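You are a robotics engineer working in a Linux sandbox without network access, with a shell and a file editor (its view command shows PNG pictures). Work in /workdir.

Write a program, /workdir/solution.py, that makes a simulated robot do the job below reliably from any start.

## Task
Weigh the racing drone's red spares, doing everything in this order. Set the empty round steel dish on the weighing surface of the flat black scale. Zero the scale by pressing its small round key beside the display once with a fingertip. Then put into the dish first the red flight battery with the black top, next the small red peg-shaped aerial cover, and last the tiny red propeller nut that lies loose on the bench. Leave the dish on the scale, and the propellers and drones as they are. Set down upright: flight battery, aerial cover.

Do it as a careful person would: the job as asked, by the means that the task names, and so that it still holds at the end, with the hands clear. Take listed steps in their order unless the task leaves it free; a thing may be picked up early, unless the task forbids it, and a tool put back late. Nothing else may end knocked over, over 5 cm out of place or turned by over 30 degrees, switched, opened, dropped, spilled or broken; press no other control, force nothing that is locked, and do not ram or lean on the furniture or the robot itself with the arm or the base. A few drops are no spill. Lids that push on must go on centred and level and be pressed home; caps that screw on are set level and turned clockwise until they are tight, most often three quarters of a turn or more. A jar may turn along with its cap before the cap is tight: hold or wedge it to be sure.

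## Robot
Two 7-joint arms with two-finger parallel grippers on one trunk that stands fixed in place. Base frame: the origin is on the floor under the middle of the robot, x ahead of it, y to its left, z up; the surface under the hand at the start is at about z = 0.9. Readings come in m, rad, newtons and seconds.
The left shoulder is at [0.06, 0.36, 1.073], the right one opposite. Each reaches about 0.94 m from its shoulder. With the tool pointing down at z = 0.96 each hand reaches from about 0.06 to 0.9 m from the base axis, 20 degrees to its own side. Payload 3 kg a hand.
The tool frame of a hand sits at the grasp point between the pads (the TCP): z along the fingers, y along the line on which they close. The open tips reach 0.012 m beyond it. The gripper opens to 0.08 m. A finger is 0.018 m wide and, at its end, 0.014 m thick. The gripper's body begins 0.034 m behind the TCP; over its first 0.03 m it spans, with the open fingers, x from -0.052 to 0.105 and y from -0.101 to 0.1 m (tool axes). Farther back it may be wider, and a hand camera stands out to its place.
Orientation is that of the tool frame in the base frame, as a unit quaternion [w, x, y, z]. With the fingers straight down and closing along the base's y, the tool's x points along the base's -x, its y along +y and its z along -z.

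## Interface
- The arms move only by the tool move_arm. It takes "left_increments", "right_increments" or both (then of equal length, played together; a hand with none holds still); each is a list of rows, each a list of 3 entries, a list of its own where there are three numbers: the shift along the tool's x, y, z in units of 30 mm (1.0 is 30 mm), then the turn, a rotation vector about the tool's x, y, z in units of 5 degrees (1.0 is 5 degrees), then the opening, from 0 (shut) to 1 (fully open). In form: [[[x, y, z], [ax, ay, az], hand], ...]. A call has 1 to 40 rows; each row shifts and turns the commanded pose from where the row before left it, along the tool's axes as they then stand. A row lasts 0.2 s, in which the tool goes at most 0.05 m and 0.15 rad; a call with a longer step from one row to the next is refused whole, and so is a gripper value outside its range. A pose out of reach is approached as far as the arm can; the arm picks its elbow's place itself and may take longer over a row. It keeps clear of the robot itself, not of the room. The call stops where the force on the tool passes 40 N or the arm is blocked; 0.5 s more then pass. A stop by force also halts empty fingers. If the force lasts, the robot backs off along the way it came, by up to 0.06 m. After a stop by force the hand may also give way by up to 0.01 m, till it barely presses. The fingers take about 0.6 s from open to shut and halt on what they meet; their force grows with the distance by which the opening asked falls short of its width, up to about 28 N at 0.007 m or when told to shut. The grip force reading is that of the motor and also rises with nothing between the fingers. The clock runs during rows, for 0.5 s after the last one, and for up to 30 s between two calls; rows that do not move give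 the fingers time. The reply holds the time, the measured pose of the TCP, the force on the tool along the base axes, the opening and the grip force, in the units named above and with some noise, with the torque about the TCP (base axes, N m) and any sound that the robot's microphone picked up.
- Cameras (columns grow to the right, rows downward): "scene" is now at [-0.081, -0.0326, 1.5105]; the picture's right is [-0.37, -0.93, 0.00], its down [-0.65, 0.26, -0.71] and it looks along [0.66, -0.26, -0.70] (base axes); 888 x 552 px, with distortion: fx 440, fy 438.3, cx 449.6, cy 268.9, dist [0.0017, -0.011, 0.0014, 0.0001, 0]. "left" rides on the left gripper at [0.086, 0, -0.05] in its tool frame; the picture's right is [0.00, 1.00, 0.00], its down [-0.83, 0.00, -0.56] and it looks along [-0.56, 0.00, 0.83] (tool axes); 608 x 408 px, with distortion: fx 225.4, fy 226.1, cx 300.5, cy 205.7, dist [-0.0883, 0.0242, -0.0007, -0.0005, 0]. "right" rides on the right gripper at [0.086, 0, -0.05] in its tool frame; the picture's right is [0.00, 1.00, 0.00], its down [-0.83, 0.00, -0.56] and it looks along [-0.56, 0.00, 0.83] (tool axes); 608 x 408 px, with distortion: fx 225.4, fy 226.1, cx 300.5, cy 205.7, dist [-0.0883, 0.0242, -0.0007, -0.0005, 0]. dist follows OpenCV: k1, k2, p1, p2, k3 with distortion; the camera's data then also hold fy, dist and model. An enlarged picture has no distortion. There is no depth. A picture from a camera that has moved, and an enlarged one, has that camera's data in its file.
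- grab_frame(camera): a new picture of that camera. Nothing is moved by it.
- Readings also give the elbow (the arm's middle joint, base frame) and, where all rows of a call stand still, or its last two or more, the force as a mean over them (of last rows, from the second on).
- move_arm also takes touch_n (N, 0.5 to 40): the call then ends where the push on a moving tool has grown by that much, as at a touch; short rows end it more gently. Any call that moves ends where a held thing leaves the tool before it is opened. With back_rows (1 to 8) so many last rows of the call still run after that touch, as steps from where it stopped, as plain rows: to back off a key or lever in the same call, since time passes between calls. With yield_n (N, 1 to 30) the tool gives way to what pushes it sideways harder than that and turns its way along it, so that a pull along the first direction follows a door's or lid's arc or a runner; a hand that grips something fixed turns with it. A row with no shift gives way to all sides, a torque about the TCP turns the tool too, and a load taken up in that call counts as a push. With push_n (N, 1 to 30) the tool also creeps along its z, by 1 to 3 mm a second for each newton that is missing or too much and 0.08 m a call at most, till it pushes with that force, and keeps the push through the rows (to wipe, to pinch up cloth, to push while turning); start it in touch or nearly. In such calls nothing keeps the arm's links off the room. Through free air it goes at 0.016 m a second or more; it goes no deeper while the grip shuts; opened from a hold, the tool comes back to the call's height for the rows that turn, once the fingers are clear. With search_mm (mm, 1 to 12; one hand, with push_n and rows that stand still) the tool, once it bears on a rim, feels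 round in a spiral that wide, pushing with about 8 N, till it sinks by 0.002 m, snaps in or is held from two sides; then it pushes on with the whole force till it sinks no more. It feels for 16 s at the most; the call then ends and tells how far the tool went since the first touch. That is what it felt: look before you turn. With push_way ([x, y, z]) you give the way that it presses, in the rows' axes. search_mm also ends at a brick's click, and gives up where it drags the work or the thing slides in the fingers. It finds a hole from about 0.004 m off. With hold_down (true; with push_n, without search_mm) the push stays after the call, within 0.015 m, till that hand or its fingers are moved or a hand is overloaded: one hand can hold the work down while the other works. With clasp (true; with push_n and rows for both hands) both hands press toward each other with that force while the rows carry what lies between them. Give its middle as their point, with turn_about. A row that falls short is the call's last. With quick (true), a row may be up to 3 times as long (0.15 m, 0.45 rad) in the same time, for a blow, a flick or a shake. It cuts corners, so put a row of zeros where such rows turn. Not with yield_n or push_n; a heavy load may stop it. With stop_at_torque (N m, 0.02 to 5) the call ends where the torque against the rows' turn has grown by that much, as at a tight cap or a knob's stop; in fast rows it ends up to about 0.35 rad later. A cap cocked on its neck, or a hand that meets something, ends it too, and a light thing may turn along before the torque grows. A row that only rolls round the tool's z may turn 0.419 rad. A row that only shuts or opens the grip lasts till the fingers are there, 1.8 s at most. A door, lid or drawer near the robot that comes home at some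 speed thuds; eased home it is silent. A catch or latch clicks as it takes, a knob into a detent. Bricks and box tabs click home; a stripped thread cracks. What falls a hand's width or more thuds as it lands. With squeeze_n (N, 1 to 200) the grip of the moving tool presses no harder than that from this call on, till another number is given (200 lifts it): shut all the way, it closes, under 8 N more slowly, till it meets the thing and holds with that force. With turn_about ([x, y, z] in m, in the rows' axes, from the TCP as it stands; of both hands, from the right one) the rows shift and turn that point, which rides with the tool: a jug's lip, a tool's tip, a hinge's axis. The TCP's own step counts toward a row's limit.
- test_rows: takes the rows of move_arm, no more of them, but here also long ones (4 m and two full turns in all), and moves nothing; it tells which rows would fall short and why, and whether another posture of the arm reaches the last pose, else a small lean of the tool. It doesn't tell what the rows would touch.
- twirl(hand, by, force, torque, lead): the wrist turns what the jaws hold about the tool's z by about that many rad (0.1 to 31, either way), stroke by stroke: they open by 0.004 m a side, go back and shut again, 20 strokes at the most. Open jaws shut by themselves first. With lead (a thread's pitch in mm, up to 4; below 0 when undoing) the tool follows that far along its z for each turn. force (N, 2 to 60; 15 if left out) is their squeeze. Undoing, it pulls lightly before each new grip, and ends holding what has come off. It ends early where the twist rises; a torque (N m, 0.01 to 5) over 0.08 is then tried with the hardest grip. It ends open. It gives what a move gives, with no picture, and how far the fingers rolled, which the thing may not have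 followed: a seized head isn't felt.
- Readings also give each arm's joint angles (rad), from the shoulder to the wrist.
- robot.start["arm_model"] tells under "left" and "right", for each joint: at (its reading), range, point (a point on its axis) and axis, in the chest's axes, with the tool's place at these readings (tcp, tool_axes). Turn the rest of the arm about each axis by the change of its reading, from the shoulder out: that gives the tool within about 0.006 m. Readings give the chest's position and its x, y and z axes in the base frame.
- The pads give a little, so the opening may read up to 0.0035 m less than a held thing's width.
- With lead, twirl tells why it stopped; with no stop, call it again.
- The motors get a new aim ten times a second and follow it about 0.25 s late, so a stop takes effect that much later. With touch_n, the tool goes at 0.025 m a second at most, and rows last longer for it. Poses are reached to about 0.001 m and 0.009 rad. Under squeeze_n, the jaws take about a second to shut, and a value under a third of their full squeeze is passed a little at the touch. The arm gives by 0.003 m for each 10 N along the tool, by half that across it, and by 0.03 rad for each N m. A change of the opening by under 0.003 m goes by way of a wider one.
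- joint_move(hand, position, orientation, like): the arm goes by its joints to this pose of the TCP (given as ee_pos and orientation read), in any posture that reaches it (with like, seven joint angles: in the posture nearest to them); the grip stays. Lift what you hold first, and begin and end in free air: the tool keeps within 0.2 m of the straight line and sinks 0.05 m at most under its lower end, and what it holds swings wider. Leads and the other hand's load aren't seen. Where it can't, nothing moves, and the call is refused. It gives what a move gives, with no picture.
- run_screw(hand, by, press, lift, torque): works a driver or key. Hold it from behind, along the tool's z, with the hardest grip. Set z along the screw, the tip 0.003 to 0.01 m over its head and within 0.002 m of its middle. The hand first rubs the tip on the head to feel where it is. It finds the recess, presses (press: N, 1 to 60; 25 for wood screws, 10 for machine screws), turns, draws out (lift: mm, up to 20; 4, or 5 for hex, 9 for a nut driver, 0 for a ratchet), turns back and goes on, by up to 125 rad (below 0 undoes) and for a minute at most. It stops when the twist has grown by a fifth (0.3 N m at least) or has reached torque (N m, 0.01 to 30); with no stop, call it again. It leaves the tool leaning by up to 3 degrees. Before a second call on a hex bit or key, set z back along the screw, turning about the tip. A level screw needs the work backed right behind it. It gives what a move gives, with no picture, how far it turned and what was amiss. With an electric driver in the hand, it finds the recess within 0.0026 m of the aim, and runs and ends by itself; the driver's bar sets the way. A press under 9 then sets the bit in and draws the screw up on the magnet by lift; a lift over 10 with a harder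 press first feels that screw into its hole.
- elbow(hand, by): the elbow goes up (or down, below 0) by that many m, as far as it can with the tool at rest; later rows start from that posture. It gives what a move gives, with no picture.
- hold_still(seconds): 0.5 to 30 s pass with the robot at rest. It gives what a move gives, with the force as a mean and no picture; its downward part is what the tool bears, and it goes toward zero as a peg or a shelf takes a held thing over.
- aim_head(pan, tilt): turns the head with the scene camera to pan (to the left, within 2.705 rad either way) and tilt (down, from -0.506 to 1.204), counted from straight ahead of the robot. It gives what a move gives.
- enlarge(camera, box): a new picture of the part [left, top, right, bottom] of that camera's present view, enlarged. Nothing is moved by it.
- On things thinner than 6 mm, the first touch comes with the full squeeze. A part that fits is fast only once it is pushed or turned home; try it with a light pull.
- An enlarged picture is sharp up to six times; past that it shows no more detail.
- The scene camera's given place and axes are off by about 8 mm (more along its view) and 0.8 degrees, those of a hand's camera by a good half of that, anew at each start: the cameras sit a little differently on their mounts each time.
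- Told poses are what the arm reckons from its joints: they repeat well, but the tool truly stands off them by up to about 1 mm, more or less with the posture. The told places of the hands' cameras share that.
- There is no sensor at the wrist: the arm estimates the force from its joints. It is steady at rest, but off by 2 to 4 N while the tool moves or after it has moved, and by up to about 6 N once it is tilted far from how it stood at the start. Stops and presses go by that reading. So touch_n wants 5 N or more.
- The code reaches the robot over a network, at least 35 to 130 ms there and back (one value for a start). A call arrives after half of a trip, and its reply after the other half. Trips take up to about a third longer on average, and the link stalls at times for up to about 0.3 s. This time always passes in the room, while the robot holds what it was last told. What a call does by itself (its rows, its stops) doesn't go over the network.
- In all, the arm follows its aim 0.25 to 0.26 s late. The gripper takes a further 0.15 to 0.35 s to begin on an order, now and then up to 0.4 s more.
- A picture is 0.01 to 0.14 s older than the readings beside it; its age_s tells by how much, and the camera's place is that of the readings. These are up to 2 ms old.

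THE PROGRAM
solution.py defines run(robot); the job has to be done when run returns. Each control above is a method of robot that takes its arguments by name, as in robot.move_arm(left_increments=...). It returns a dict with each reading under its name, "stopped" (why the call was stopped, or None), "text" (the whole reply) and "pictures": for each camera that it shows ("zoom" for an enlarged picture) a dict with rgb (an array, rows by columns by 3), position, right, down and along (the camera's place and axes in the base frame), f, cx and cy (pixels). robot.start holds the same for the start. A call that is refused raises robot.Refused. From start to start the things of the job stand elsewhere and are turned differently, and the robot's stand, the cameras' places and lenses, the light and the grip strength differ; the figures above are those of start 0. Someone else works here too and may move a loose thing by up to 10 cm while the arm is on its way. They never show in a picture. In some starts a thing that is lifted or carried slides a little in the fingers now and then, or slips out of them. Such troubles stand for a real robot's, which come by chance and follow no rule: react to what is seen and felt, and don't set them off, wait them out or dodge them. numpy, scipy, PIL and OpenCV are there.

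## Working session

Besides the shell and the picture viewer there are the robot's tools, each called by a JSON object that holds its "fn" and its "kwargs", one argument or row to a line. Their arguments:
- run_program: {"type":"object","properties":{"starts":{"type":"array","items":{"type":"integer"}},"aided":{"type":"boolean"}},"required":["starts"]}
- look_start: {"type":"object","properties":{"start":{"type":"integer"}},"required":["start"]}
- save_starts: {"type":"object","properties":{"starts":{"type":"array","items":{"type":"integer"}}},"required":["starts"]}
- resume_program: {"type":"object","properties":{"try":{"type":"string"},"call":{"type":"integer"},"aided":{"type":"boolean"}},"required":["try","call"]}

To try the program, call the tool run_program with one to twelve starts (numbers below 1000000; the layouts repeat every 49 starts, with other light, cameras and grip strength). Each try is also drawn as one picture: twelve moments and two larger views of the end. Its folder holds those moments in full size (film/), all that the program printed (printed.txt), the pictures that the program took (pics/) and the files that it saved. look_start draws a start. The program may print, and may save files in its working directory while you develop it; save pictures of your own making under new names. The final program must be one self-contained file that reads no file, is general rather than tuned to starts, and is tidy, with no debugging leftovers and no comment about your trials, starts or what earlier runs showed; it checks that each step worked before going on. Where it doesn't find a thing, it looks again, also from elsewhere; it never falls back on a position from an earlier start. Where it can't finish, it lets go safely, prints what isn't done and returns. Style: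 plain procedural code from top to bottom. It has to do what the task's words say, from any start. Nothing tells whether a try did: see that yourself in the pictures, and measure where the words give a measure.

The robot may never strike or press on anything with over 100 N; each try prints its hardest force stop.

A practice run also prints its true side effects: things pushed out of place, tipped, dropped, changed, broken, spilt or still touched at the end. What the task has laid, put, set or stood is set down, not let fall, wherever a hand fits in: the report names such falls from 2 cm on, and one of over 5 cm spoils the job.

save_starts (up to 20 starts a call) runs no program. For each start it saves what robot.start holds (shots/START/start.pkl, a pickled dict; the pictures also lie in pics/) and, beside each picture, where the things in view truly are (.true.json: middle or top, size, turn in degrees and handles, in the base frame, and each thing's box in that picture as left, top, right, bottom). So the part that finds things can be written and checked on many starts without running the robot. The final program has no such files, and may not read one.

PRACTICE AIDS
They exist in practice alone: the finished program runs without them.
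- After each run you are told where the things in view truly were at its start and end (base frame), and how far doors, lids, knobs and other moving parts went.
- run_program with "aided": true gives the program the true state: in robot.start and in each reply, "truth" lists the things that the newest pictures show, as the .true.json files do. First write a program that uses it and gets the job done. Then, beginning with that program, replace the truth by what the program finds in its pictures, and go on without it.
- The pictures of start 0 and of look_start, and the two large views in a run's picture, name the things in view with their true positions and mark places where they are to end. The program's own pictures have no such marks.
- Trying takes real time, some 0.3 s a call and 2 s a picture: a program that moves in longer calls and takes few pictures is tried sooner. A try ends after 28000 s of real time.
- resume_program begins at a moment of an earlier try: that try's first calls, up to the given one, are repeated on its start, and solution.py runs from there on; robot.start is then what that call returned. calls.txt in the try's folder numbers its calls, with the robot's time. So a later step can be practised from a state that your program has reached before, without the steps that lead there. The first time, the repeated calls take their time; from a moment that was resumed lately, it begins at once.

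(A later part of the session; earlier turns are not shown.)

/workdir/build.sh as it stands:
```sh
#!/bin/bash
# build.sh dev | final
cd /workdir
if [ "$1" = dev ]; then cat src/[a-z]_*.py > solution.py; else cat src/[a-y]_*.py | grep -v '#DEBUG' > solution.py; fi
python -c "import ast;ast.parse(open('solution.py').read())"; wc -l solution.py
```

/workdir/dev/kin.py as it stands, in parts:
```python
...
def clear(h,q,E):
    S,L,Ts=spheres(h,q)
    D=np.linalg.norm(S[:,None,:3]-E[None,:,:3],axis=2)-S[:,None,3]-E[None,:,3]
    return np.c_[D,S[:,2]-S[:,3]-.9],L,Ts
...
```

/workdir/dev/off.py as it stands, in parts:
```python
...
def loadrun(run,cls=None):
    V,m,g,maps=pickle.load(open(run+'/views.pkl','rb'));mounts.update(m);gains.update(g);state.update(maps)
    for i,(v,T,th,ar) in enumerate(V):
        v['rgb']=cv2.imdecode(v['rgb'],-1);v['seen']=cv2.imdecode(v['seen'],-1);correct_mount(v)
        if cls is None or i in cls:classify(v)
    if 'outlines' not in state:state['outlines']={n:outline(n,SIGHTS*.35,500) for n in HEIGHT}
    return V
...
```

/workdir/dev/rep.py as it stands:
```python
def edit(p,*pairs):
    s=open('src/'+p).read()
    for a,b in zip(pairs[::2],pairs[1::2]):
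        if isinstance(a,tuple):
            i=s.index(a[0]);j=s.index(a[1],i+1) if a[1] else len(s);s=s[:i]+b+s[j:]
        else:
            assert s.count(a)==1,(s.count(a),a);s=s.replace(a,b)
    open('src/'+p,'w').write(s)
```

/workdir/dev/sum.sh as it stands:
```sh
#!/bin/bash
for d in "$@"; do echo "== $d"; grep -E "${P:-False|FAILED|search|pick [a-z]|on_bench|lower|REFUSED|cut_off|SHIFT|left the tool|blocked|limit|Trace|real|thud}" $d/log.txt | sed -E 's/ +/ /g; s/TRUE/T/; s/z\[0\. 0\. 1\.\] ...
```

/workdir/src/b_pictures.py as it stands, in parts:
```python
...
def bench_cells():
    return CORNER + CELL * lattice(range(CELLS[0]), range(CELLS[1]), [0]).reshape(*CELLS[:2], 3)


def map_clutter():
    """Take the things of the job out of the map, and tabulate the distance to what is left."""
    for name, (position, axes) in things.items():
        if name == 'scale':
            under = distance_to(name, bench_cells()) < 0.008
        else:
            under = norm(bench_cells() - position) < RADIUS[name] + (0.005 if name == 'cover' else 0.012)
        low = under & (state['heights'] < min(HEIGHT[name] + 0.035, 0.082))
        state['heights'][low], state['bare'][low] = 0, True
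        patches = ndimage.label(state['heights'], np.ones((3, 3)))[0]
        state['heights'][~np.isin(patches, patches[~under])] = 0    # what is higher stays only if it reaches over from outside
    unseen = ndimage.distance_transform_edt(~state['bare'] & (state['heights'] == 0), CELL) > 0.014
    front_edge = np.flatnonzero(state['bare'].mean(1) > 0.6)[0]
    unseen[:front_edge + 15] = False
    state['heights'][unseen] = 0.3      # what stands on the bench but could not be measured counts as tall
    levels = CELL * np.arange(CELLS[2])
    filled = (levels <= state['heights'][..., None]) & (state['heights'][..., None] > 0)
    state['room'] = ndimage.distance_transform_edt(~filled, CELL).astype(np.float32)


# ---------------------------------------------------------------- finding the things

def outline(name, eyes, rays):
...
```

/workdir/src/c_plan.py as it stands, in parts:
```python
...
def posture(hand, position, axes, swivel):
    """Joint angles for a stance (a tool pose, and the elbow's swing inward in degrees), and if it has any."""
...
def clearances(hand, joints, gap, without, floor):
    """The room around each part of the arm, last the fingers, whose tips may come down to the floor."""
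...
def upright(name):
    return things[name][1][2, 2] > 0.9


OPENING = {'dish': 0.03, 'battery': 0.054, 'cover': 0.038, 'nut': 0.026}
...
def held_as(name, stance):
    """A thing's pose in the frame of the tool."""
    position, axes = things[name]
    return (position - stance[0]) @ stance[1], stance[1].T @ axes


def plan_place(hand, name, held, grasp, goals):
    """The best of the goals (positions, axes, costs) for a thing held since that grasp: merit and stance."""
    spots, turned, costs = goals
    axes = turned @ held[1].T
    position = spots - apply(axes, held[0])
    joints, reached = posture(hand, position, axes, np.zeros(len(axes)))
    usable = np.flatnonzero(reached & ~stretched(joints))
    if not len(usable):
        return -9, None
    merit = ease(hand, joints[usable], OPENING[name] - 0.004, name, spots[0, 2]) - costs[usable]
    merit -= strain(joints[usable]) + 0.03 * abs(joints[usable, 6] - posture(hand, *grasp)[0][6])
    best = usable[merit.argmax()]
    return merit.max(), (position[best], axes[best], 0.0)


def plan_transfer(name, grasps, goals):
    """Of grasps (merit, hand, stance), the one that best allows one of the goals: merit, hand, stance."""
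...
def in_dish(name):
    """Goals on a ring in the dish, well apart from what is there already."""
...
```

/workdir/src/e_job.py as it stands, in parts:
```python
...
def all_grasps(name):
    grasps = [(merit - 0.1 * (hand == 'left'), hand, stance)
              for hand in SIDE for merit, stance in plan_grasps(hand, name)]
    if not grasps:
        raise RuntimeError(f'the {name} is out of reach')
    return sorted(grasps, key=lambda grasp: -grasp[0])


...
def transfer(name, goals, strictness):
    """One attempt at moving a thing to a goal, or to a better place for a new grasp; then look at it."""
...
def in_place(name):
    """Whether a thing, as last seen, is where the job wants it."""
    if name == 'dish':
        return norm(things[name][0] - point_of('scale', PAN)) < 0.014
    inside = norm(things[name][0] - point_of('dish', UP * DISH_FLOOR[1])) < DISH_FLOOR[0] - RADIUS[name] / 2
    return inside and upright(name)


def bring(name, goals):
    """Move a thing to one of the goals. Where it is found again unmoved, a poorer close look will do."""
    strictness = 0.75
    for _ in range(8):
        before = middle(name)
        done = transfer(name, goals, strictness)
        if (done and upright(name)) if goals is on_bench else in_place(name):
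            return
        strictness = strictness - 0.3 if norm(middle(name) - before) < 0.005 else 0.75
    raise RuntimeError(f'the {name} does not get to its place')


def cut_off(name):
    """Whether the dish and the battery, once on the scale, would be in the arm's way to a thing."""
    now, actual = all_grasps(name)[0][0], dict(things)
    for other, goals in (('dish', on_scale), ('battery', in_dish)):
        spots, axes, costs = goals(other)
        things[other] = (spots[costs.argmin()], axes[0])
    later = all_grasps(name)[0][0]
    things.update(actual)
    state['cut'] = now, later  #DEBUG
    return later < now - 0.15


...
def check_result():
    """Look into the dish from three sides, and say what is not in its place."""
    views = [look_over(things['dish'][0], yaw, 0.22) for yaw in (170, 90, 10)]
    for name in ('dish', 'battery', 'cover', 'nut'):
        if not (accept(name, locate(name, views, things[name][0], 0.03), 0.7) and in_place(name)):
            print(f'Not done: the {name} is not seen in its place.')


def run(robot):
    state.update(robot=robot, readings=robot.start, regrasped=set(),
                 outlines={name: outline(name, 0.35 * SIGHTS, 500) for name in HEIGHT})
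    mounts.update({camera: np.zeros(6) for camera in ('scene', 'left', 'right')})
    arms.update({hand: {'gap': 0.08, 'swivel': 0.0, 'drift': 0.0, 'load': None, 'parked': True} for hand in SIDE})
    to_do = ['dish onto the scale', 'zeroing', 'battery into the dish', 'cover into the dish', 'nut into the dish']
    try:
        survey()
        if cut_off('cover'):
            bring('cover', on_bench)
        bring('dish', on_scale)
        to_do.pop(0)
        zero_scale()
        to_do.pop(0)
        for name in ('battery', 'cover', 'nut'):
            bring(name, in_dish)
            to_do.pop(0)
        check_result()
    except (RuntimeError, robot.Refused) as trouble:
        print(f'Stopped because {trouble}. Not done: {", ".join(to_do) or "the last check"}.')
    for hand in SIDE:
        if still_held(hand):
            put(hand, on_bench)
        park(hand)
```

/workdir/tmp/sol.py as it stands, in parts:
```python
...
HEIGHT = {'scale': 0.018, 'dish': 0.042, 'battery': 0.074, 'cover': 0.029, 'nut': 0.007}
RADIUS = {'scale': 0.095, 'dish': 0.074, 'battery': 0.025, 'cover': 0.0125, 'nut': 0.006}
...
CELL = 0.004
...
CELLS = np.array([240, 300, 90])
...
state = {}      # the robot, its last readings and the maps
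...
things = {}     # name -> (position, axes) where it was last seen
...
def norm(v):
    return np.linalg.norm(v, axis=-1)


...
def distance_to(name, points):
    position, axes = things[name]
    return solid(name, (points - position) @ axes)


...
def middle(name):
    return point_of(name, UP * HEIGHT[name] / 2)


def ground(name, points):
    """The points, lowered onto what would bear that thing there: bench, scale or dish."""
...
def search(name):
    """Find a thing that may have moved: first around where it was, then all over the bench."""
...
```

View /workdir/tmp/map.png

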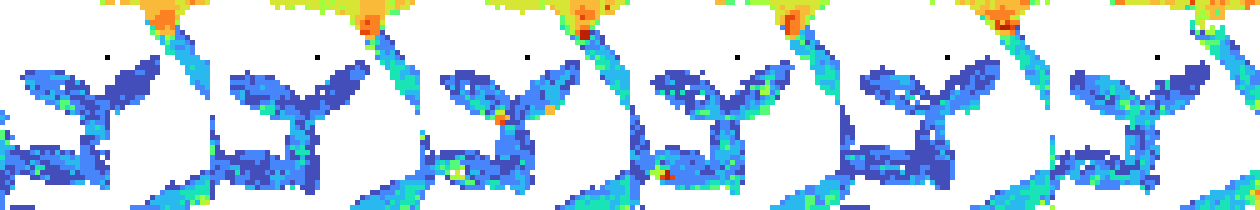

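```bash
cd /workdir && cat > tmp/e.py <<'E'
import sys;sys.path.insert(0,'dev')
from rep import edit
edit('b_pictures.py',
("def map_clutter():","# ---------------------------------------------------------------- finding"),
'''def map_clutter():
    """Take the things of the job out of the map, and tabulate the distance to what is left."""
    heights, bare = state['heights'], state['bare']
    for name, (position, _) in things.items():
        if name == 'scale':
            under = distance_to(name, bench_cells()) < 0.008
        else:
            under = norm(bench_cells() - position) < RADIUS[name] + (0.005 if name == 'cover' else 0.012)
        low = under & (heights < min(HEIGHT[name] + 0.035, 0.082))
        heights[low], bare[low] = 0, True
        patches = ndimage.label(heights, np.ones((3, 3)))[0]
        heights[~np.isin(patches, patches[~under])] = 0     # what is higher stays only if it reaches in from outside
    low = heights < 0.06                                    # lone spikes on low clutter are noise
    heights[low] = np.minimum(heights, ndimage.percentile_filter(heights, 75, 5).clip(CELL))[low]
    unseen = ndimage.distance_transform_edt(~bare & (heights == 0), CELL) > 0.014
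    unseen[:np.argmax(bare.mean(1) > 0.6) + 15] = False     # the free space before the bench's front edge
    heights[unseen] = 0.3                                   # what could not be measured counts as tall
    filled = (CELL * np.arange(CELLS[2]) <= heights[..., None]) & (heights[..., None] > 0)
    state['room'] = ndimage.distance_transform_edt(~filled, CELL).astype(np.float32)


''')
edit('c_plan.py',"0.03 * abs(joints[usable, 6] - posture(hand, *grasp)[0][6])","(0.12 if name == 'nut' else 0.04) * abs(joints[usable, 6] - posture(hand, *grasp)[0][6])")
edit('e_job.py',
("def bring(","def cut_off"),
'''def bring(name, goals):
    """Move a thing to one of the goals. If it falls there, it is taken up again and set down.

    Where it is found again unmoved after a failed attempt, a poorer close look will do.
    """
    strictness, fallen_in = 0.75, 0
    for _ in range(10):
        before = middle(name)
        done = transfer(name, goals, strictness)
        there = (done and upright(name)) if goals is on_bench else in_place(name)
        fallen_in = fallen_in + 1 if there else 0
        if there and (done or fallen_in > 3):
            return
        strictness = strictness - 0.3 if norm(middle(name) - before) < 0.005 else 0.75
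    raise RuntimeError(f'the {name} does not get to its place')


''',
"    return later < now - 0.15","    return later < max(now - 0.15, -0.6)",
"in the arm's way to a thing.","in the arm's way, or add to a tight reach.",
"    for name in ('dish', 'battery', 'cover', 'nut'):\n        if not (accept","    for name in ('battery', 'cover', 'nut'):\n        if not (accept")
E
python tmp/e.py; cat > dev/m7.py <<'E'
from off import *
import re
def d(h,n,st):
    y, b, l = Rotation.from_matrix(st[1] @ np.diag([-1., 1, -1])).as_euler('ZXY', degrees=True)
    q=posture(h,*st)[0]
    return '%s %s y%.0f l%.0f b%.0f s%.0f q4 %.2f q7 %.2f %s'%(h[0],st[0],y,l,b,st[2],q[3],q[6],np.round(1000*clearances(h,q,OPENING[n]-.003,n,ground(n,st[0])[2])).astype(int)[1:])
for r in ['015_start12','020_start12','020_start15','020_start35','015_start3']:
    V=loadrun('runs/'+r,[]);things.clear();things.update(V[30][2]);map_clutter()
    m,h,st=all_grasps('cover')[0];print(r,'%.2f short %.4f'%(m,norm((st[0]-things['cover'][0])[:2])),d(h,'cover',st))
for r in ['020_start12','020_start15','020_start35','015_start3','020_start4','015_start0','015_start5']:
    L=open(f'runs/{r}/log.txt').read().split('pick nut')[1];i=int(re.search(r'view (\d+)',L)[1])
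    V=loadrun('runs/'+r,[]);things.clear();things.update(V[30][2]);map_clutter();things.update(V[i][2])
    G=all_grasps('nut');m,h,st=plan_transfer('nut',G,in_dish('nut'));m2,s2=plan_place(h,'nut',held_as('nut',st),st,in_dish('nut'))
    print(r,'%.2f/%.2f'%(m,G[0][0]),d(h,'nut',st),'\n              ->',d(h,'nut',s2))
E
python dev/m7.py | sed -E 's/ +/ /g'
```

```text
015_start12 -0.86 short 0.0061 l [0.92 0.025 0.923] y163 l53 b5 s87 q4 0.65 q7 -3.49 [10 10 37 26 43 6 6]
020_start12 -1.21 short 0.0052 l [0.922 0.025 0.925] y142 l61 b-2 s82 q4 0.66 q7 2.02 [ 6 6 29 33 30 3 6]
020_start15 -1.14 short 0.0065 l [0.921 0.026 0.921] y162 l54 b12 s87 q4 0.65 q7 -3.54 [ 7 7 36 27 35 4 4]
020_start35 0.11 short 0.0029 r [ 0.925 -0.026 0.926] y-161 l49 b6 s12 q4 0.62 q7 -3.08 [60 27 24 38 33 12 6]
015_start3 0.49 short 0.0000 l [0.925 0.073 0.921] y179 l41 b9 s42 q4 0.72 q7 -3.03 [53 28 49 56 46 14 6]
020_start12 0.51/0.98 r [ 0.478 -0.078 0.914] y141 l6 b0 s0 q4 2.40 q7 -1.72 [262 224 104 77 45 7 6] 
 -> r [0.447 0.09 0.946] y96 l6 b0 s0 q4 1.97 q7 -0.75 [268 240 152 80 45 9 4]
020_start15 0.60/1.00 r [ 0.478 -0.075 0.914] y-33 l8 b0 s0 q4 2.33 q7 1.00 [262 214 172 97 55 12 6] 
 -> r [0.474 0.062 0.946] y-18 l8 b0 s0 q4 1.98 q7 0.98 [266 224 164 109 48 9 3]
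020_start35 0.44/1.00 r [ 0.479 -0.126 0.913] y98 l-2 b0 s0 q4 2.47 q7 -1.24 [266 240 110 95 51 14 6] 
 -> r [0.454 0.044 0.945] y83 l-2 b0 s0 q4 2.16 q7 -0.67 [272 255 154 90 37 7 3]
015_start3 0.47/1.00 r [ 0.476 -0.027 0.914] y-29 l8 b0 s0 q4 2.23 q7 1.01 [248 189 168 97 55 13 6] 
 -> r [0.47 0.109 0.946] y-14 l8 b0 s0 q4 1.85 q7 0.98 [261 204 169 106 43 7 5]
020_start4 0.49/1.00 r [ 0.376 -0.075 0.914] y-29 l8 b0 s0 q4 2.60 q7 1.03 [196 195 163 97 55 14 6] 
 -> r [0.37 0.062 0.946] y-14 l8 b0 s0 q4 2.25 q7 1.02 [214 212 173 105 46 7 5]
015_start0 0.51/1.00 r [ 0.378 -0.124 0.914] y-29 l8 b0 s0 q4 2.68 q7 0.95 [150 148 160 97 55 14 6] 
 -> r [0.373 0.014 0.946] y-14 l8 b0 s0 q4 2.36 q7 0.97 [163 161 165 103 41 7 4]
015_start5 0.50/1.00 r [ 0.377 -0.076 0.914] y-29 l8 b-0 s0 q4 2.60 q7 1.04 [149 148 160 97 54 13 6] 
 -> r [0.37 0.073 0.946] y1 l8 b0 s0 q4 2.19 q7 0.81 [169 168 159 88 43 7 3]
```

```bash
cd /workdir && ./build.sh dev
```

```text
1339 solution.py
```

{"fn": "run_program", "kwargs": {
  "starts": [12,25,35,1,8,23],
  "aided": true
}}

```text
start 12: the program ran to its end; ended at 454 s after 303 calls; force stops 0; side effects: none; picture: runs/026_start12/film.png
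truly, at the start (base frame, m): steel parts dish middle [0.47, -0.22, 0.921], turned -90.0 degrees; kitchen scale pan top [0.432, 0.06, 0.918], turned 90.0 degrees; kitchen scale tare button middle [0.524, 0.109, 0.919], slid to -0.0 (shut 0.0, open 0.002); flight battery middle [0.598, -0.185, 0.939], turned -156.0 degrees; dish top [0.47, -0.22, 0.914], turned -90.0 degrees; aerial cover middle [0.927, 0.024, 0.914], turned -90.0 degrees; propeller nut middle [0.477, -0.076, 0.903], turned -90.0 degrees; propeller nut middle [0.389, -0.342, 0.993], turned -90.0 degrees; propeller nut middle [0.521, 0.202, 1.072], turned -90.0 degrees; large anticlockwise propeller middle [0.372, -0.353, 0.986], turned -150.0 degrees; propeller nut middle [0.599, -0.325, 0.993], turned -90.0 degrees; large clockwise propeller middle [0.617, -0.333, 0.986], turned -22.0 degrees; survey drone front right motor middle [0.389, -0.342, 0.976], turned to 0.0 degrees (shut 0.0, open 360.0); research drone rear right motor middle [0.521, 0.202, 1.054], turned to -0.0 degrees (shut 0.0, open 360.0); survey drone front left motor middle [0.599, -0.325, 0.976], turned to 0.0 degrees (shut 0.0, open 360.0); survey drone middle [0.511, -0.478, 1.004], turned -90.0 degrees
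truly, at the end (base frame, m): steel parts dish middle [0.432, 0.058, 0.939], turned -71.0 degrees; kitchen scale pan top [0.432, 0.06, 0.918], turned 90.0 degrees; flight battery middle [0.408, 0.036, 0.971], turned -123.0 degrees; dish top [0.432, 0.058, 0.932], turned -71.0 degrees; aerial cover middle [0.462, 0.043, 0.946], turned -149.0 degrees; propeller nut middle [0.437, 0.095, 0.935], turned -103.0 degrees; propeller nut middle [0.481, 0.512, 1.072], turned -90.0 degrees; research drone front left motor middle [0.481, 0.512, 1.054], turned to -0.0 degrees (shut 0.0, open 360.0); usb plug middle [0.398, 0.452, 1.019], turned -122.0 degrees; propeller nut middle [0.35, 0.283, 1.072], turned -76.0 degrees; usb plug middle [0.376, 0.436, 1.017], turned -122.0 degrees; usb plug middle [0.362, 0.419, 1.016], turned -122.0 degrees; research drone front right motor middle [0.35, 0.283, 1.054], turned to 13.9 degrees (shut 0.0, open 360.0); usb cable middle [0.337, 0.396, 1.006]; usb cable middle [0.359, 0.459, 0.997]; research drone middle [0.498, 0.356, 1.032], turned -90.0 degrees
truly, parts that move: kitchen scale tare button slides from 0 (shut) to 2 (open) mm: -0 at the start, -0 to 1.5 on the way, -0 at the end; survey drone front right motor turns from 0 (shut) to 360 (open) degrees: 0 at the start, 0 to 0 on the way, 0 at the end; research drone rear right motor turns from 0 (shut) to 360 (open) degrees: -0 at the start, -0 to -0 on the way, -0 at the end; survey drone front left motor turns from 0 (shut) to 360 (open) degrees: 0 at the start, 0 to 0 on the way, 0 at the end; research drone front left motor turns from 0 (shut) to 360 (open) degrees: -0 at the start, -0 to -0 on the way, -0 at the end; research drone front right motor turns from 0 (shut) to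 360 (open) degrees: -0 at the start, -0 to 13.9 on the way, 13.9 at the end; research drone rear left motor turns from 0 (shut) to 360 (open) degrees: -0 at the start, -0 to -0 on the way, -0 at the end; second research drone front right motor turns from 0 (shut) to 360 (open) degrees: -0 at the start, -0 to -0 on the way, -0 at the end

start 25: the program ran to its end; ended at 473 s after 315 calls; force stops 0; side effects: none; picture: runs/026_start25/film.png
truly, at the start (base frame, m): steel parts dish middle [0.47, -0.22, 0.921], turned -90.0 degrees; kitchen scale pan top [0.432, 0.06, 0.918], turned 90.0 degrees; kitchen scale tare button middle [0.524, 0.108, 0.919], slid to -0.0 (shut 0.0, open 0.002); flight battery middle [0.647, -0.245, 0.939], turned -5.0 degrees; dish top [0.47, -0.22, 0.914], turned -90.0 degrees; aerial cover middle [0.927, 0.023, 0.914], turned -90.0 degrees; propeller nut middle [0.477, -0.076, 0.903], turned -90.0 degrees; propeller nut middle [0.521, 0.201, 1.072], turned -90.0 degrees; research drone rear right motor middle [0.521, 0.201, 1.054], turned to -0.0 degrees (shut 0.0, open 360.0); propeller nut middle [0.755, 0.302, 1.07], turned -90.0 degrees; second research drone front right motor middle [0.755, 0.302, 1.052], turned to -0.0 degrees (shut 0.0, open 360.0); propeller nut middle [0.389, -0.343, 0.993], turned -90.0 degrees; large anticlockwise propeller middle [0.372, -0.353, 0.986], turned -150.0 degrees; survey drone front right motor middle [0.389, -0.343, 0.976], turned to 0.0 degrees (shut 0.0, open 360.0); propeller nut middle [0.598, -0.325, 0.993], turned -90.0 degrees; propeller nut middle [0.645, 0.422, 1.072], turned -90.0 degrees
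truly, at the end (base frame, m): steel parts dish middle [0.434, 0.061, 0.939], turned -62.0 degrees; kitchen scale pan top [0.432, 0.06, 0.918], turned 90.0 degrees; flight battery middle [0.405, 0.046, 0.971], turned 46.0 degrees; dish top [0.434, 0.061, 0.932], turned -62.0 degrees; aerial cover middle [0.46, 0.04, 0.946], turned -44.0 degrees; propeller nut middle [0.44, 0.103, 0.935], turned -83.0 degrees; propeller nut middle [0.481, 0.512, 1.072], turned -90.0 degrees; research drone front left motor middle [0.481, 0.512, 1.054], turned to -0.0 degrees (shut 0.0, open 360.0); usb plug middle [0.398, 0.452, 1.019], turned -122.0 degrees; propeller nut middle [0.35, 0.283, 1.072], turned -76.0 degrees; usb plug middle [0.376, 0.436, 1.017], turned -122.0 degrees; usb plug middle [0.362, 0.419, 1.016], turned -122.0 degrees; research drone front right motor middle [0.35, 0.283, 1.054], turned to 14.0 degrees (shut 0.0, open 360.0); usb cable middle [0.337, 0.395, 1.006]; usb cable middle [0.359, 0.459, 0.997]; research drone middle [0.499, 0.357, 1.032], turned -90.0 degrees
truly, parts that move: kitchen scale tare button slides from 0 (shut) to 2 (open) mm: -0 at the start, -0 to 2 on the way, -0 at the end; research drone rear right motor turns from 0 (shut) to 360 (open) degrees: -0 at the start, -0 to -0 on the way, -0 at the end; second research drone front right motor turns from 0 (shut) to 360 (open) degrees: -0 at the start, -0 to -0 on the way, -0 at the end; survey drone front right motor turns from 0 (shut) to 360 (open) degrees: 0 at the start, 0 to 0 on the way, 0 at the end; survey drone front left motor turns from 0 (shut) to 360 (open) degrees: 0 at the start, 0 to 0 on the way, 0 at the end; research drone front left motor turns from 0 (shut) to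 360 (open) degrees: -0 at the start, -0 to -0 on the way, -0 at the end; research drone front right motor turns from 0 (shut) to 360 (open) degrees: -0 at the start, -0 to 14 on the way, 14 at the end; research drone rear left motor turns from 0 (shut) to 360 (open) degrees: -0 at the start, -0 to -0 on the way, -0 at the end

start 35: the program ran to its end; ended at 626 s after 414 calls; force stops 0; side effects: red nut was dropped, not set down; propeller nut was let fall 8 cm into its place; picture: runs/026_start35/film.png
truly, at the start (base frame, m): steel parts dish middle [0.47, -0.27, 0.921], turned -90.0 degrees; kitchen scale pan top [0.432, 0.01, 0.918], turned 90.0 degrees; kitchen scale tare button middle [0.524, 0.059, 0.919], slid to -0.0 (shut 0.0, open 0.002); flight battery middle [0.665, -0.256, 0.939], turned 167.0 degrees; dish top [0.47, -0.27, 0.914], turned -90.0 degrees; aerial cover middle [0.927, -0.026, 0.914], turned -90.0 degrees; propeller nut middle [0.477, -0.126, 0.903], turned -90.0 degrees; propeller nut middle [0.521, 0.152, 1.072], turned -90.0 degrees; research drone rear right motor middle [0.521, 0.152, 1.054], turned to -0.0 degrees (shut 0.0, open 360.0); propeller nut middle [0.599, -0.375, 0.993], turned -90.0 degrees; large clockwise propeller middle [0.617, -0.383, 0.986], turned -22.0 degrees; propeller nut middle [0.755, 0.252, 1.07], turned -90.0 degrees; survey drone front left motor middle [0.599, -0.375, 0.976], turned to 0.0 degrees (shut 0.0, open 360.0); second research drone front right motor middle [0.755, 0.252, 1.052], turned to -0.0 degrees (shut 0.0, open 360.0); propeller nut middle [0.389, -0.392, 0.993], turned -90.0 degrees; large anticlockwise propeller middle [0.372, -0.403, 0.986],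 turned -150.0 degrees
truly, at the end (base frame, m): steel parts dish middle [0.428, 0.013, 0.939], turned -68.0 degrees; kitchen scale pan top [0.432, 0.01, 0.918], turned 90.0 degrees; kitchen scale tare button middle [0.524, 0.059, 0.919], slid to -0.0 (shut 0.0, open 0.002); flight battery middle [0.403, -0.007, 0.971], turned -161.0 degrees; dish top [0.428, 0.013, 0.932], turned -68.0 degrees; aerial cover middle [0.42, 0.05, 0.946], turned -119.0 degrees; propeller nut middle [0.506, -0.065, 0.905], turned -15.0 degrees; propeller nut middle [0.43, 0.406, 1.072], turned -74.0 degrees; research drone front left motor middle [0.43, 0.406, 1.054], turned to -0.0 degrees (shut 0.0, open 360.0); propeller nut middle [0.613, 0.365, 1.072], turned -74.0 degrees; usb plug middle [0.367, 0.326, 1.019], turned -106.0 degrees; propeller nut middle [0.389, -0.392, 0.993], turned -90.0 degrees; usb cable middle [0.379, 0.351, 1.004]; large anticlockwise propeller middle [0.372, -0.403, 0.986], turned -150.0 degrees; research drone rear left motor middle [0.613, 0.365, 1.054], turned to -0.0 degrees (shut 0.0, open 360.0); usb plug middle [0.35, 0.304, 1.017], turned -106.0 degrees
truly, parts that move: kitchen scale tare button slides from 0 (shut) to 2 (open) mm: -0 at the start, -0 to 1.5 on the way, -0 at the end; research drone rear right motor turns from 0 (shut) to 360 (open) degrees: -0 at the start, -0.8 to -0 on the way, -0.8 at the end; survey drone front left motor turns from 0 (shut) to 360 (open) degrees: 0 at the start, 0 to 0 on the way, 0 at the end; second research drone front right motor turns from 0 (shut) to 360 (open) degrees: -0 at the start, -0 to -0 on the way, -0 at the end; research drone front left motor turns from 0 (shut) to 360 (open) degrees: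 -0 at the start, -0 to -0 on the way, -0 at the end; survey drone front right motor turns from 0 (shut) to 360 (open) degrees: 0 at the start, 0 to 0 on the way, 0 at the end; research drone front right motor turns from 0 (shut) to 360 (open) degrees: -0 at the start, -0 to -0 on the way, 0 at the end; research drone rear left motor turns from 0 (shut) to 360 (open) degrees: -0 at the start, -0 to -0 on the way, -0 at the end
The nut slipped from the fingers.
The nut slipped from the fingers.
Stopped because the nut does not get to its place. Not done: nut into the dish.

start 1: the program ran to its end; ended at 334 s after 235 calls; force stops 0; side effects: none; picture: runs/026_start1/film.png
truly, at the start (base frame, m): steel parts dish middle [0.383, -0.182, 0.921], turned -178.0 degrees; kitchen scale pan top [0.382, 0.06, 0.918], turned 90.0 degrees; kitchen scale tare button middle [0.474, 0.109, 0.919], slid to -0.0 (shut 0.0, open 0.002); flight battery middle [0.605, -0.189, 0.939], turned 28.0 degrees; dish top [0.383, -0.182, 0.914], turned -178.0 degrees; aerial cover middle [0.877, 0.024, 0.914], turned -90.0 degrees; propeller nut middle [0.427, -0.076, 0.903], turned -90.0 degrees; propeller nut middle [0.471, 0.202, 1.072], turned -90.0 degrees; research drone rear right motor middle [0.471, 0.202, 1.054], turned to -0.0 degrees (shut 0.0, open 360.0); propeller nut middle [0.705, 0.302, 1.07], turned -90.0 degrees; propeller nut middle [0.549, -0.325, 0.993], turned -90.0 degrees; large clockwise propeller middle [0.567, -0.333, 0.986], turned -22.0 degrees; second research drone front right motor middle [0.705, 0.302, 1.052], turned to -0.0 degrees (shut 0.0, open 360.0); survey drone front left motor middle [0.549, -0.325, 0.976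], turned to 0.0 degrees (shut 0.0, open 360.0); propeller nut middle [0.339, -0.342, 0.993], turned -90.0 degrees; large anticlockwise propeller middle [0.322, -0.353, 0.986], turned -150.0 degrees
truly, at the end (base frame, m): steel parts dish middle [0.381, 0.061, 0.939], turned 180.0 degrees; kitchen scale pan top [0.382, 0.06, 0.918], turned 90.0 degrees; kitchen scale tare button middle [0.474, 0.109, 0.919], slid to -0.0 (shut 0.0, open 0.002); flight battery middle [0.365, 0.035, 0.971], turned 60.0 degrees; dish top [0.381, 0.061, 0.932], turned 180.0 degrees; aerial cover middle [0.416, 0.076, 0.946], turned 102.0 degrees; propeller nut middle [0.378, 0.098, 0.935], turned -61.0 degrees; propeller nut middle [0.43, 0.512, 1.072], turned -90.0 degrees; research drone front left motor middle [0.43, 0.512, 1.054], turned to -0.0 degrees (shut 0.0, open 360.0); usb plug middle [0.348, 0.452, 1.019], turned -122.0 degrees; research drone rear left motor middle [0.595, 0.422, 1.054], turned to -0.0 degrees (shut 0.0, open 360.0); usb plug middle [0.325, 0.436, 1.017], turned -122.0 degrees; propeller nut middle [0.3, 0.283, 1.072], turned -90.0 degrees; usb plug middle [0.312, 0.419, 1.016], turned -122.0 degrees; research drone middle [0.448, 0.357, 1.032], turned -90.0 degrees; research drone front right motor middle [0.3, 0.283, 1.054], turned to -0.0 degrees (shut 0.0, open 360.0)
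truly, parts that move: kitchen scale tare button slides from 0 (shut) to 2 (open) mm: -0 at the start, -0 to 1.5 on the way, -0 at the end; research drone rear right motor turns from 0 (shut) to 360 (open) degrees: -0 at the start, -0 to -0 on the way, -0 at the end; second research drone front right motor turns from 0 (shut) to 360 (open) degrees: -0 at the start, -0 to -0 on the way, -0 at the end; survey drone front left motor turns from 0 (shut) to 360 (open) degrees: 0 at the start, 0 to 0 on the way, 0 at the end; survey drone front right motor turns from 0 (shut) to 360 (open) degrees: 0 at the start, 0 to 0 on the way, 0 at the end; research drone rear left motor turns from 0 (shut) to 360 (open) degrees: -0 at the start, -0 to -0 on the way, -0 at the end; research drone front right motor turns from 0 (shut) to 360 (open) degrees: -0 at the start, -0 to -0 on the way, -0 at the end; research drone front left motor turns from 0 (shut) to 360 (open) degrees: -0 at the start, -0 to -0 on the way, -0 at the end

start 8: the program ran to its end; ended at 328 s after 229 calls; force stops 0; side effects: none; picture: runs/026_start8/film.png
truly, at the start (base frame, m): steel parts dish middle [0.42, -0.27, 0.921], turned -90.0 degrees; kitchen scale pan top [0.382, 0.01, 0.918], turned 90.0 degrees; kitchen scale tare button middle [0.474, 0.058, 0.919], slid to -0.0 (shut 0.0, open 0.002); flight battery middle [0.563, -0.284, 0.939], turned 116.0 degrees; dish top [0.42, -0.27, 0.914], turned -90.0 degrees; aerial cover middle [0.877, -0.027, 0.914], turned -90.0 degrees; propeller nut middle [0.427, -0.126, 0.903], turned -90.0 degrees; propeller nut middle [0.471, 0.151, 1.072], turned -90.0 degrees; research drone rear right motor middle [0.471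, 0.151, 1.054], turned to -0.0 degrees (shut 0.0, open 360.0); propeller nut middle [0.548, -0.375, 0.993], turned -90.0 degrees; large clockwise propeller middle [0.566, -0.383, 0.986], turned -22.0 degrees; propeller nut middle [0.705, 0.252, 1.07], turned -90.0 degrees; survey drone middle [0.461, -0.529, 1.004], turned -90.0 degrees; survey drone front left motor middle [0.548, -0.375, 0.976], turned to 0.0 degrees (shut 0.0, open 360.0); second research drone front right motor middle [0.705, 0.252, 1.052], turned to -0.0 degrees (shut 0.0, open 360.0); propeller nut middle [0.339, -0.393, 0.993], turned -90.0 degrees
truly, at the end (base frame, m): steel parts dish middle [0.38, 0.01, 0.939], turned -64.0 degrees; kitchen scale pan top [0.382, 0.01, 0.918], turned 90.0 degrees; kitchen scale tare button middle [0.474, 0.058, 0.919], slid to -0.0 (shut 0.0, open 0.002); flight battery middle [0.36, -0.017, 0.971], turned 150.0 degrees; dish top [0.38, 0.01, 0.932], turned -64.0 degrees; aerial cover middle [0.35, 0.035, 0.946], turned -149.0 degrees; propeller nut middle [0.417, 0.014, 0.935], turned -73.0 degrees; propeller nut middle [0.43, 0.462, 1.072], turned -90.0 degrees; research drone front left motor middle [0.43, 0.462, 1.054], turned to -0.0 degrees (shut 0.0, open 360.0); propeller nut middle [0.595, 0.372, 1.072], turned -90.0 degrees; usb plug middle [0.348, 0.402, 1.019], turned -122.0 degrees; usb plug middle [0.325, 0.386, 1.017], turned -122.0 degrees; research drone rear left motor middle [0.595, 0.372, 1.054], turned to -0.0 degrees (shut 0.0, open 360.0); usb plug middle [0.312, 0.369, 1.016], turned -122.0 degrees; usb cable middle [0.309, 0.409, 0.997]; propeller nut middle [0.339, -0.393, 0.993], turned -90.0 degrees
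truly, parts that move: kitchen scale tare button slides from 0 (shut) to 2 (open) mm: -0 at the start, -0 to 1.5 on the way, -0 at the end; research drone rear right motor turns from 0 (shut) to 360 (open) degrees: -0 at the start, -0 to -0 on the way, -0 at the end; survey drone front left motor turns from 0 (shut) to 360 (open) degrees: 0 at the start, 0 to 0 on the way, 0 at the end; second research drone front right motor turns from 0 (shut) to 360 (open) degrees: -0 at the start, -0 to -0 on the way, -0 at the end; research drone front left motor turns from 0 (shut) to 360 (open) degrees: -0 at the start, -0 to -0 on the way, -0 at the end; survey drone front right motor turns from 0 (shut) to 360 (open) degrees: 0 at the start, 0 to 0 on the way, 0 at the end; research drone rear left motor turns from 0 (shut) to 360 (open) degrees: -0 at the start, -0 to -0 on the way, -0 at the end; research drone front right motor turns from 0 (shut) to 360 (open) degrees: -0 at the start, -0 to -0 on the way, -0 at the end

start 23: the program ran to its end; ended at 333 s after 232 calls; force stops 0; side effects: none; picture: runs/026_start23/film.png
truly, at the start (base frame, m): steel parts dish middle [0.37, -0.27, 0.921], turned -90.0 degrees; kitchen scale pan top [0.332, 0.01, 0.918], turned 90.0 degrees; kitchen scale tare button middle [0.424, 0.059, 0.919], slid to -0.0 (shut 0.0, open 0.002); flight battery middle [0.495, -0.242, 0.939], turned 168.0 degrees; dish top [0.37, -0.27, 0.914], turned -90.0 degrees; aerial cover middle [0.827, -0.026, 0.914], turned -90.0 degrees; propeller nut middle [0.377, -0.126, 0.903], turned -90.0 degrees; propeller nut middle [0.421, 0.152, 1.072], turned -90.0 degrees; propeller nut middle [0.499, -0.375, 0.993],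 turned -90.0 degrees; large clockwise propeller middle [0.517, -0.383, 0.986], turned -22.0 degrees; research drone rear right motor middle [0.421, 0.152, 1.054], turned to -0.0 degrees (shut 0.0, open 360.0); survey drone front left motor middle [0.499, -0.375, 0.976], turned to 0.0 degrees (shut 0.0, open 360.0); propeller nut middle [0.813, -0.258, 0.936], turned -90.0 degrees; propeller nut middle [0.637, -0.209, 0.936], turned -90.0 degrees; far racing drone rear right motor middle [0.813, -0.258, 0.919], turned to -0.0 degrees (shut 0.0, open 360.0); far racing drone front right motor middle [0.637, -0.209, 0.919], turned to -0.0 degrees (shut 0.0, open 360.0)
truly, at the end (base frame, m): steel parts dish middle [0.331, 0.009, 0.939], turned -62.0 degrees; kitchen scale pan top [0.332, 0.01, 0.918], turned 90.0 degrees; kitchen scale tare button middle [0.424, 0.059, 0.919], slid to -0.0 (shut 0.0, open 0.002); flight battery middle [0.317, -0.017, 0.971], turned -152.0 degrees; dish top [0.331, 0.009, 0.932], turned -62.0 degrees; aerial cover middle [0.323, 0.049, 0.946], turned 180.0 degrees; propeller nut middle [0.368, 0.026, 0.935], turned -56.0 degrees; propeller nut middle [0.38, 0.462, 1.072], turned -90.0 degrees; research drone front left motor middle [0.38, 0.462, 1.054], turned to -0.0 degrees (shut 0.0, open 360.0); research drone rear left motor middle [0.545, 0.372, 1.054], turned to 0.0 degrees (shut 0.0, open 360.0); usb plug middle [0.298, 0.402, 1.019], turned -122.0 degrees; usb cable middle [0.316, 0.423, 1.004]; usb plug middle [0.275, 0.386, 1.017], turned -122.0 degrees; propeller nut middle [0.499, -0.375, 0.993], turned -90.0 degrees; research drone middle [0.398, 0.307, 1.032], turned -90.0 degrees; large clockwise propeller middle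 [0.517, -0.383, 0.986], turned -22.0 degrees
truly, parts that move: kitchen scale tare button slides from 0 (shut) to 2 (open) mm: -0 at the start, -0 to 1.5 on the way, -0 at the end; research drone rear right motor turns from 0 (shut) to 360 (open) degrees: -0 at the start, -0 to -0 on the way, -0 at the end; survey drone front left motor turns from 0 (shut) to 360 (open) degrees: 0 at the start, 0 to 0 on the way, 0 at the end; far racing drone rear right motor turns from 0 (shut) to 360 (open) degrees: -0 at the start, -0 to -0 on the way, -0 at the end; far racing drone front right motor turns from 0 (shut) to 360 (open) degrees: -0 at the start, -0 to -0 on the way, -0 at the end; research drone front left motor turns from 0 (shut) to 360 (open) degrees: -0 at the start, -0 to -0 on the way, -0 at the end; research drone rear left motor turns from 0 (shut) to 360 (open) degrees: 0 at the start, 0 to 0 on the way, 0 at the end; research drone front right motor turns from 0 (shut) to 360 (open) degrees: -0 at the start, -0 to -0 on the way, -0 at the end
```

```bash
cd /workdir && P='False|FAILED|search|pick [a-z]|on_bench|lower|REFUSED|left the tool|blocked|limit|accept -> nut|plan_tr' dev/sum.sh runs/026_start35 | awk '/pick nut/{f=1} f' | cut -c1-135 | head -60
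```

```text
 306 pick nut r [0.479, -0.1259, 0.9141] y-27 l8 b0 s0 [185 264 230 175 98 56 14 6]
 315 accept -> nut True 0.80 [ 0.479 -0.126 0.903]  yaw 0 T [0.477, -0.126, 0.903] yaw -90.0 tilt 0 foot 0.9
 319 accept -> nut True 0.80 [ 0.479 -0.125 0.903]  yaw 0 T [0.477, -0.126, 0.903] yaw -90.0 tilt 0 foot 0.9
 329 #228 m r [0.4732, -0.0737, 0.9943] y-27 l8 b0 s0 sw0 q4 2.27 gap 0.0 F [1.2, 0.1, -0.6] stopped in row 9 (right hand): the held th
 329 travel -> FAILED r [0.465, -0.0007, 0.9716] y-27 l8 b-0 s0
 329 put -> False
 329 search nut
 348 accept -> nut True 0.78 [ 0.48 -0.124 0.903]  yaw 0 T [0.478, -0.125, 0.903] yaw -87.0 tilt 0 foot 0.9
 348 plan_transfer -> nut 0.56 of 1.00
 348 pick nut r [0.48, -0.1242, 0.9141] y-26 l8 b0 s0 [185 264 230 177 97 55 14 6]
 353 accept -> nut True 0.83 [ 0.48 -0.125 0.903]  yaw 0 T [0.478, -0.125, 0.903] yaw -87.0 tilt 0 foot 0.9
 357 accept -> nut True 0.81 [ 0.48 -0.125 0.903]  yaw 0 T [0.478, -0.125, 0.903] yaw -87.0 tilt 0 foot 0.9
 366 #250 m r [0.4746, -0.0792, 0.9951] y-26 l8 b-0 s0 sw0 q4 2.27 gap 0.0 F [0.9, 0.7, 0.0] stopped in row 8 (right hand): the held th
 366 travel -> FAILED r [0.4653, -0.0009, 0.9717] y-26 l8 b0 s0
 366 put -> False
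 366 search nut
 385 accept -> nut True 0.53 [ 0.508 -0.065 0.903]  yaw 0 T [0.506, -0.065, 0.905] yaw -15.0 tilt 99 foot 0.896
 385 plan_transfer -> nut -2.83 of -2.83
 385 pick nut r [0.5083, -0.0647, 0.9141] y89 l8 b0 s0 [186 268 226 124 74 43 -15 -7]
 393 accept -> nut True 0.79 [ 0.508 -0.063 0.903]  yaw 0 T [0.506, -0.065, 0.905] yaw -15.0 tilt 99 foot 0.896
 397 accept -> nut True 0.76 [ 0.507 -0.063 0.903]  yaw 0 T [0.506, -0.065, 0.905] yaw -15.0 tilt 99 foot 0.896
 400 pick -> False
 400 search nut
 415 accept -> nut True 0.48 [ 0.508 -0.065 0.903]  yaw 0 T [0.506, -0.065, 0.905] yaw -15.0 tilt 99 foot 0.896
 415 plan_transfer -> nut -2.83 of -2.83
 415 pick nut r [0.5078, -0.0647, 0.9141] y89 l8 b-0 s0 [186 268 226 124 74 43 -15 -7]
 422 accept -> nut True 0.79 [ 0.508 -0.063 0.903]  yaw 0 T [0.506, -0.065, 0.905] yaw -15.0 tilt 99 foot 0.896
 426 accept -> nut True 0.76 [ 0.508 -0.063 0.903]  yaw 0 T [0.506, -0.065, 0.905] yaw -15.0 tilt 99 foot 0.896
 429 pick -> False
 429 search nut
 444 accept -> nut True 0.48 [ 0.508 -0.065 0.903]  yaw 0 T [0.506, -0.065, 0.905] yaw -15.0 tilt 99 foot 0.896
 444 plan_transfer -> nut -2.81 of -2.81
 444 pick nut r [0.5078, -0.0651, 0.9141] y88 l8 b-0 s0 [186 268 226 124 74 43 -15 -6]
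 451 accept -> nut True 0.79 [ 0.508 -0.063 0.903]  yaw 0 T [0.506, -0.065, 0.905] yaw -15.0 tilt 99 foot 0.896
 455 accept -> nut True 0.78 [ 0.507 -0.063 0.903]  yaw 0 T [0.506, -0.065, 0.905] yaw -15.0 tilt 99 foot 0.896
 458 pick -> False
 458 search nut
 474 accept -> nut True 0.45 [ 0.508 -0.065 0.903]  yaw 0 T [0.506, -0.065, 0.905] yaw -15.0 tilt 99 foot 0.896
 474 plan_transfer -> nut -2.82 of -2.82
 474 pick nut r [0.5077, -0.065, 0.9141] y88 l8 b0 s0 [186 268 226 124 74 43 -15 -6]
 480 accept -> nut True 0.80 [ 0.507 -0.063 0.903]  yaw 0 T [0.506, -0.065, 0.905] yaw -15.0 tilt 99 foot 0.896
 484 accept -> nut True 0.78 [ 0.507 -0.063 0.903]  yaw 0 T [0.506, -0.065, 0.905] yaw -15.0 tilt 99 foot 0.896
 488 pick -> False
 488 search nut
 502 accept -> nut True 0.51 [ 0.508 -0.065 0.903]  yaw 0 T [0.506, -0.065, 0.905] yaw -15.0 tilt 99 foot 0.896
 502 plan_transfer -> nut -2.81 of -2.81
 502 pick nut r [0.5078, -0.0652, 0.9141] y88 l8 b0 s0 [186 268 226 124 74 43 -15 -6]
 509 accept -> nut True 0.81 [ 0.508 -0.063 0.903]  yaw 0 T [0.506, -0.065, 0.905] yaw -15.0 tilt 99 foot 0.896
 513 accept -> nut True 0.78 [ 0.508 -0.063 0.903]  yaw 0 T [0.506, -0.065, 0.905] yaw -15.0 tilt 99 foot 0.896
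 516 pick -> False
 516 search nut
 532 accept -> nut True 0.48 [ 0.508 -0.065 0.903]  yaw 0 T [0.506, -0.065, 0.905] yaw -15.0 tilt 99 foot 0.896
 532 plan_transfer -> nut -2.81 of -2.81
 532 pick nut r [0.508, -0.0652, 0.9141] y88 l8 b0 s0 [186 268 226 124 75 43 -15 -6]
 538 accept -> nut True 0.79 [ 0.508 -0.063 0.903]  yaw 0 T [0.506, -0.065, 0.905] yaw -15.0 tilt 99 foot 0.896
 542 accept -> nut True 0.75 [ 0.507 -0.063 0.903]  yaw 0 T [0.506, -0.065, 0.905] yaw -15.0 tilt 99 foot 0.896
 545 pick -> False
 545 search nut
 561 accept -> nut True 0.47 [ 0.508 -0.065 0.903]  yaw 0 T [0.506, -0.065, 0.905] yaw -15.0 tilt 99 foot 0.896
 561 plan_transfer -> nut -2.83 of -2.83
```

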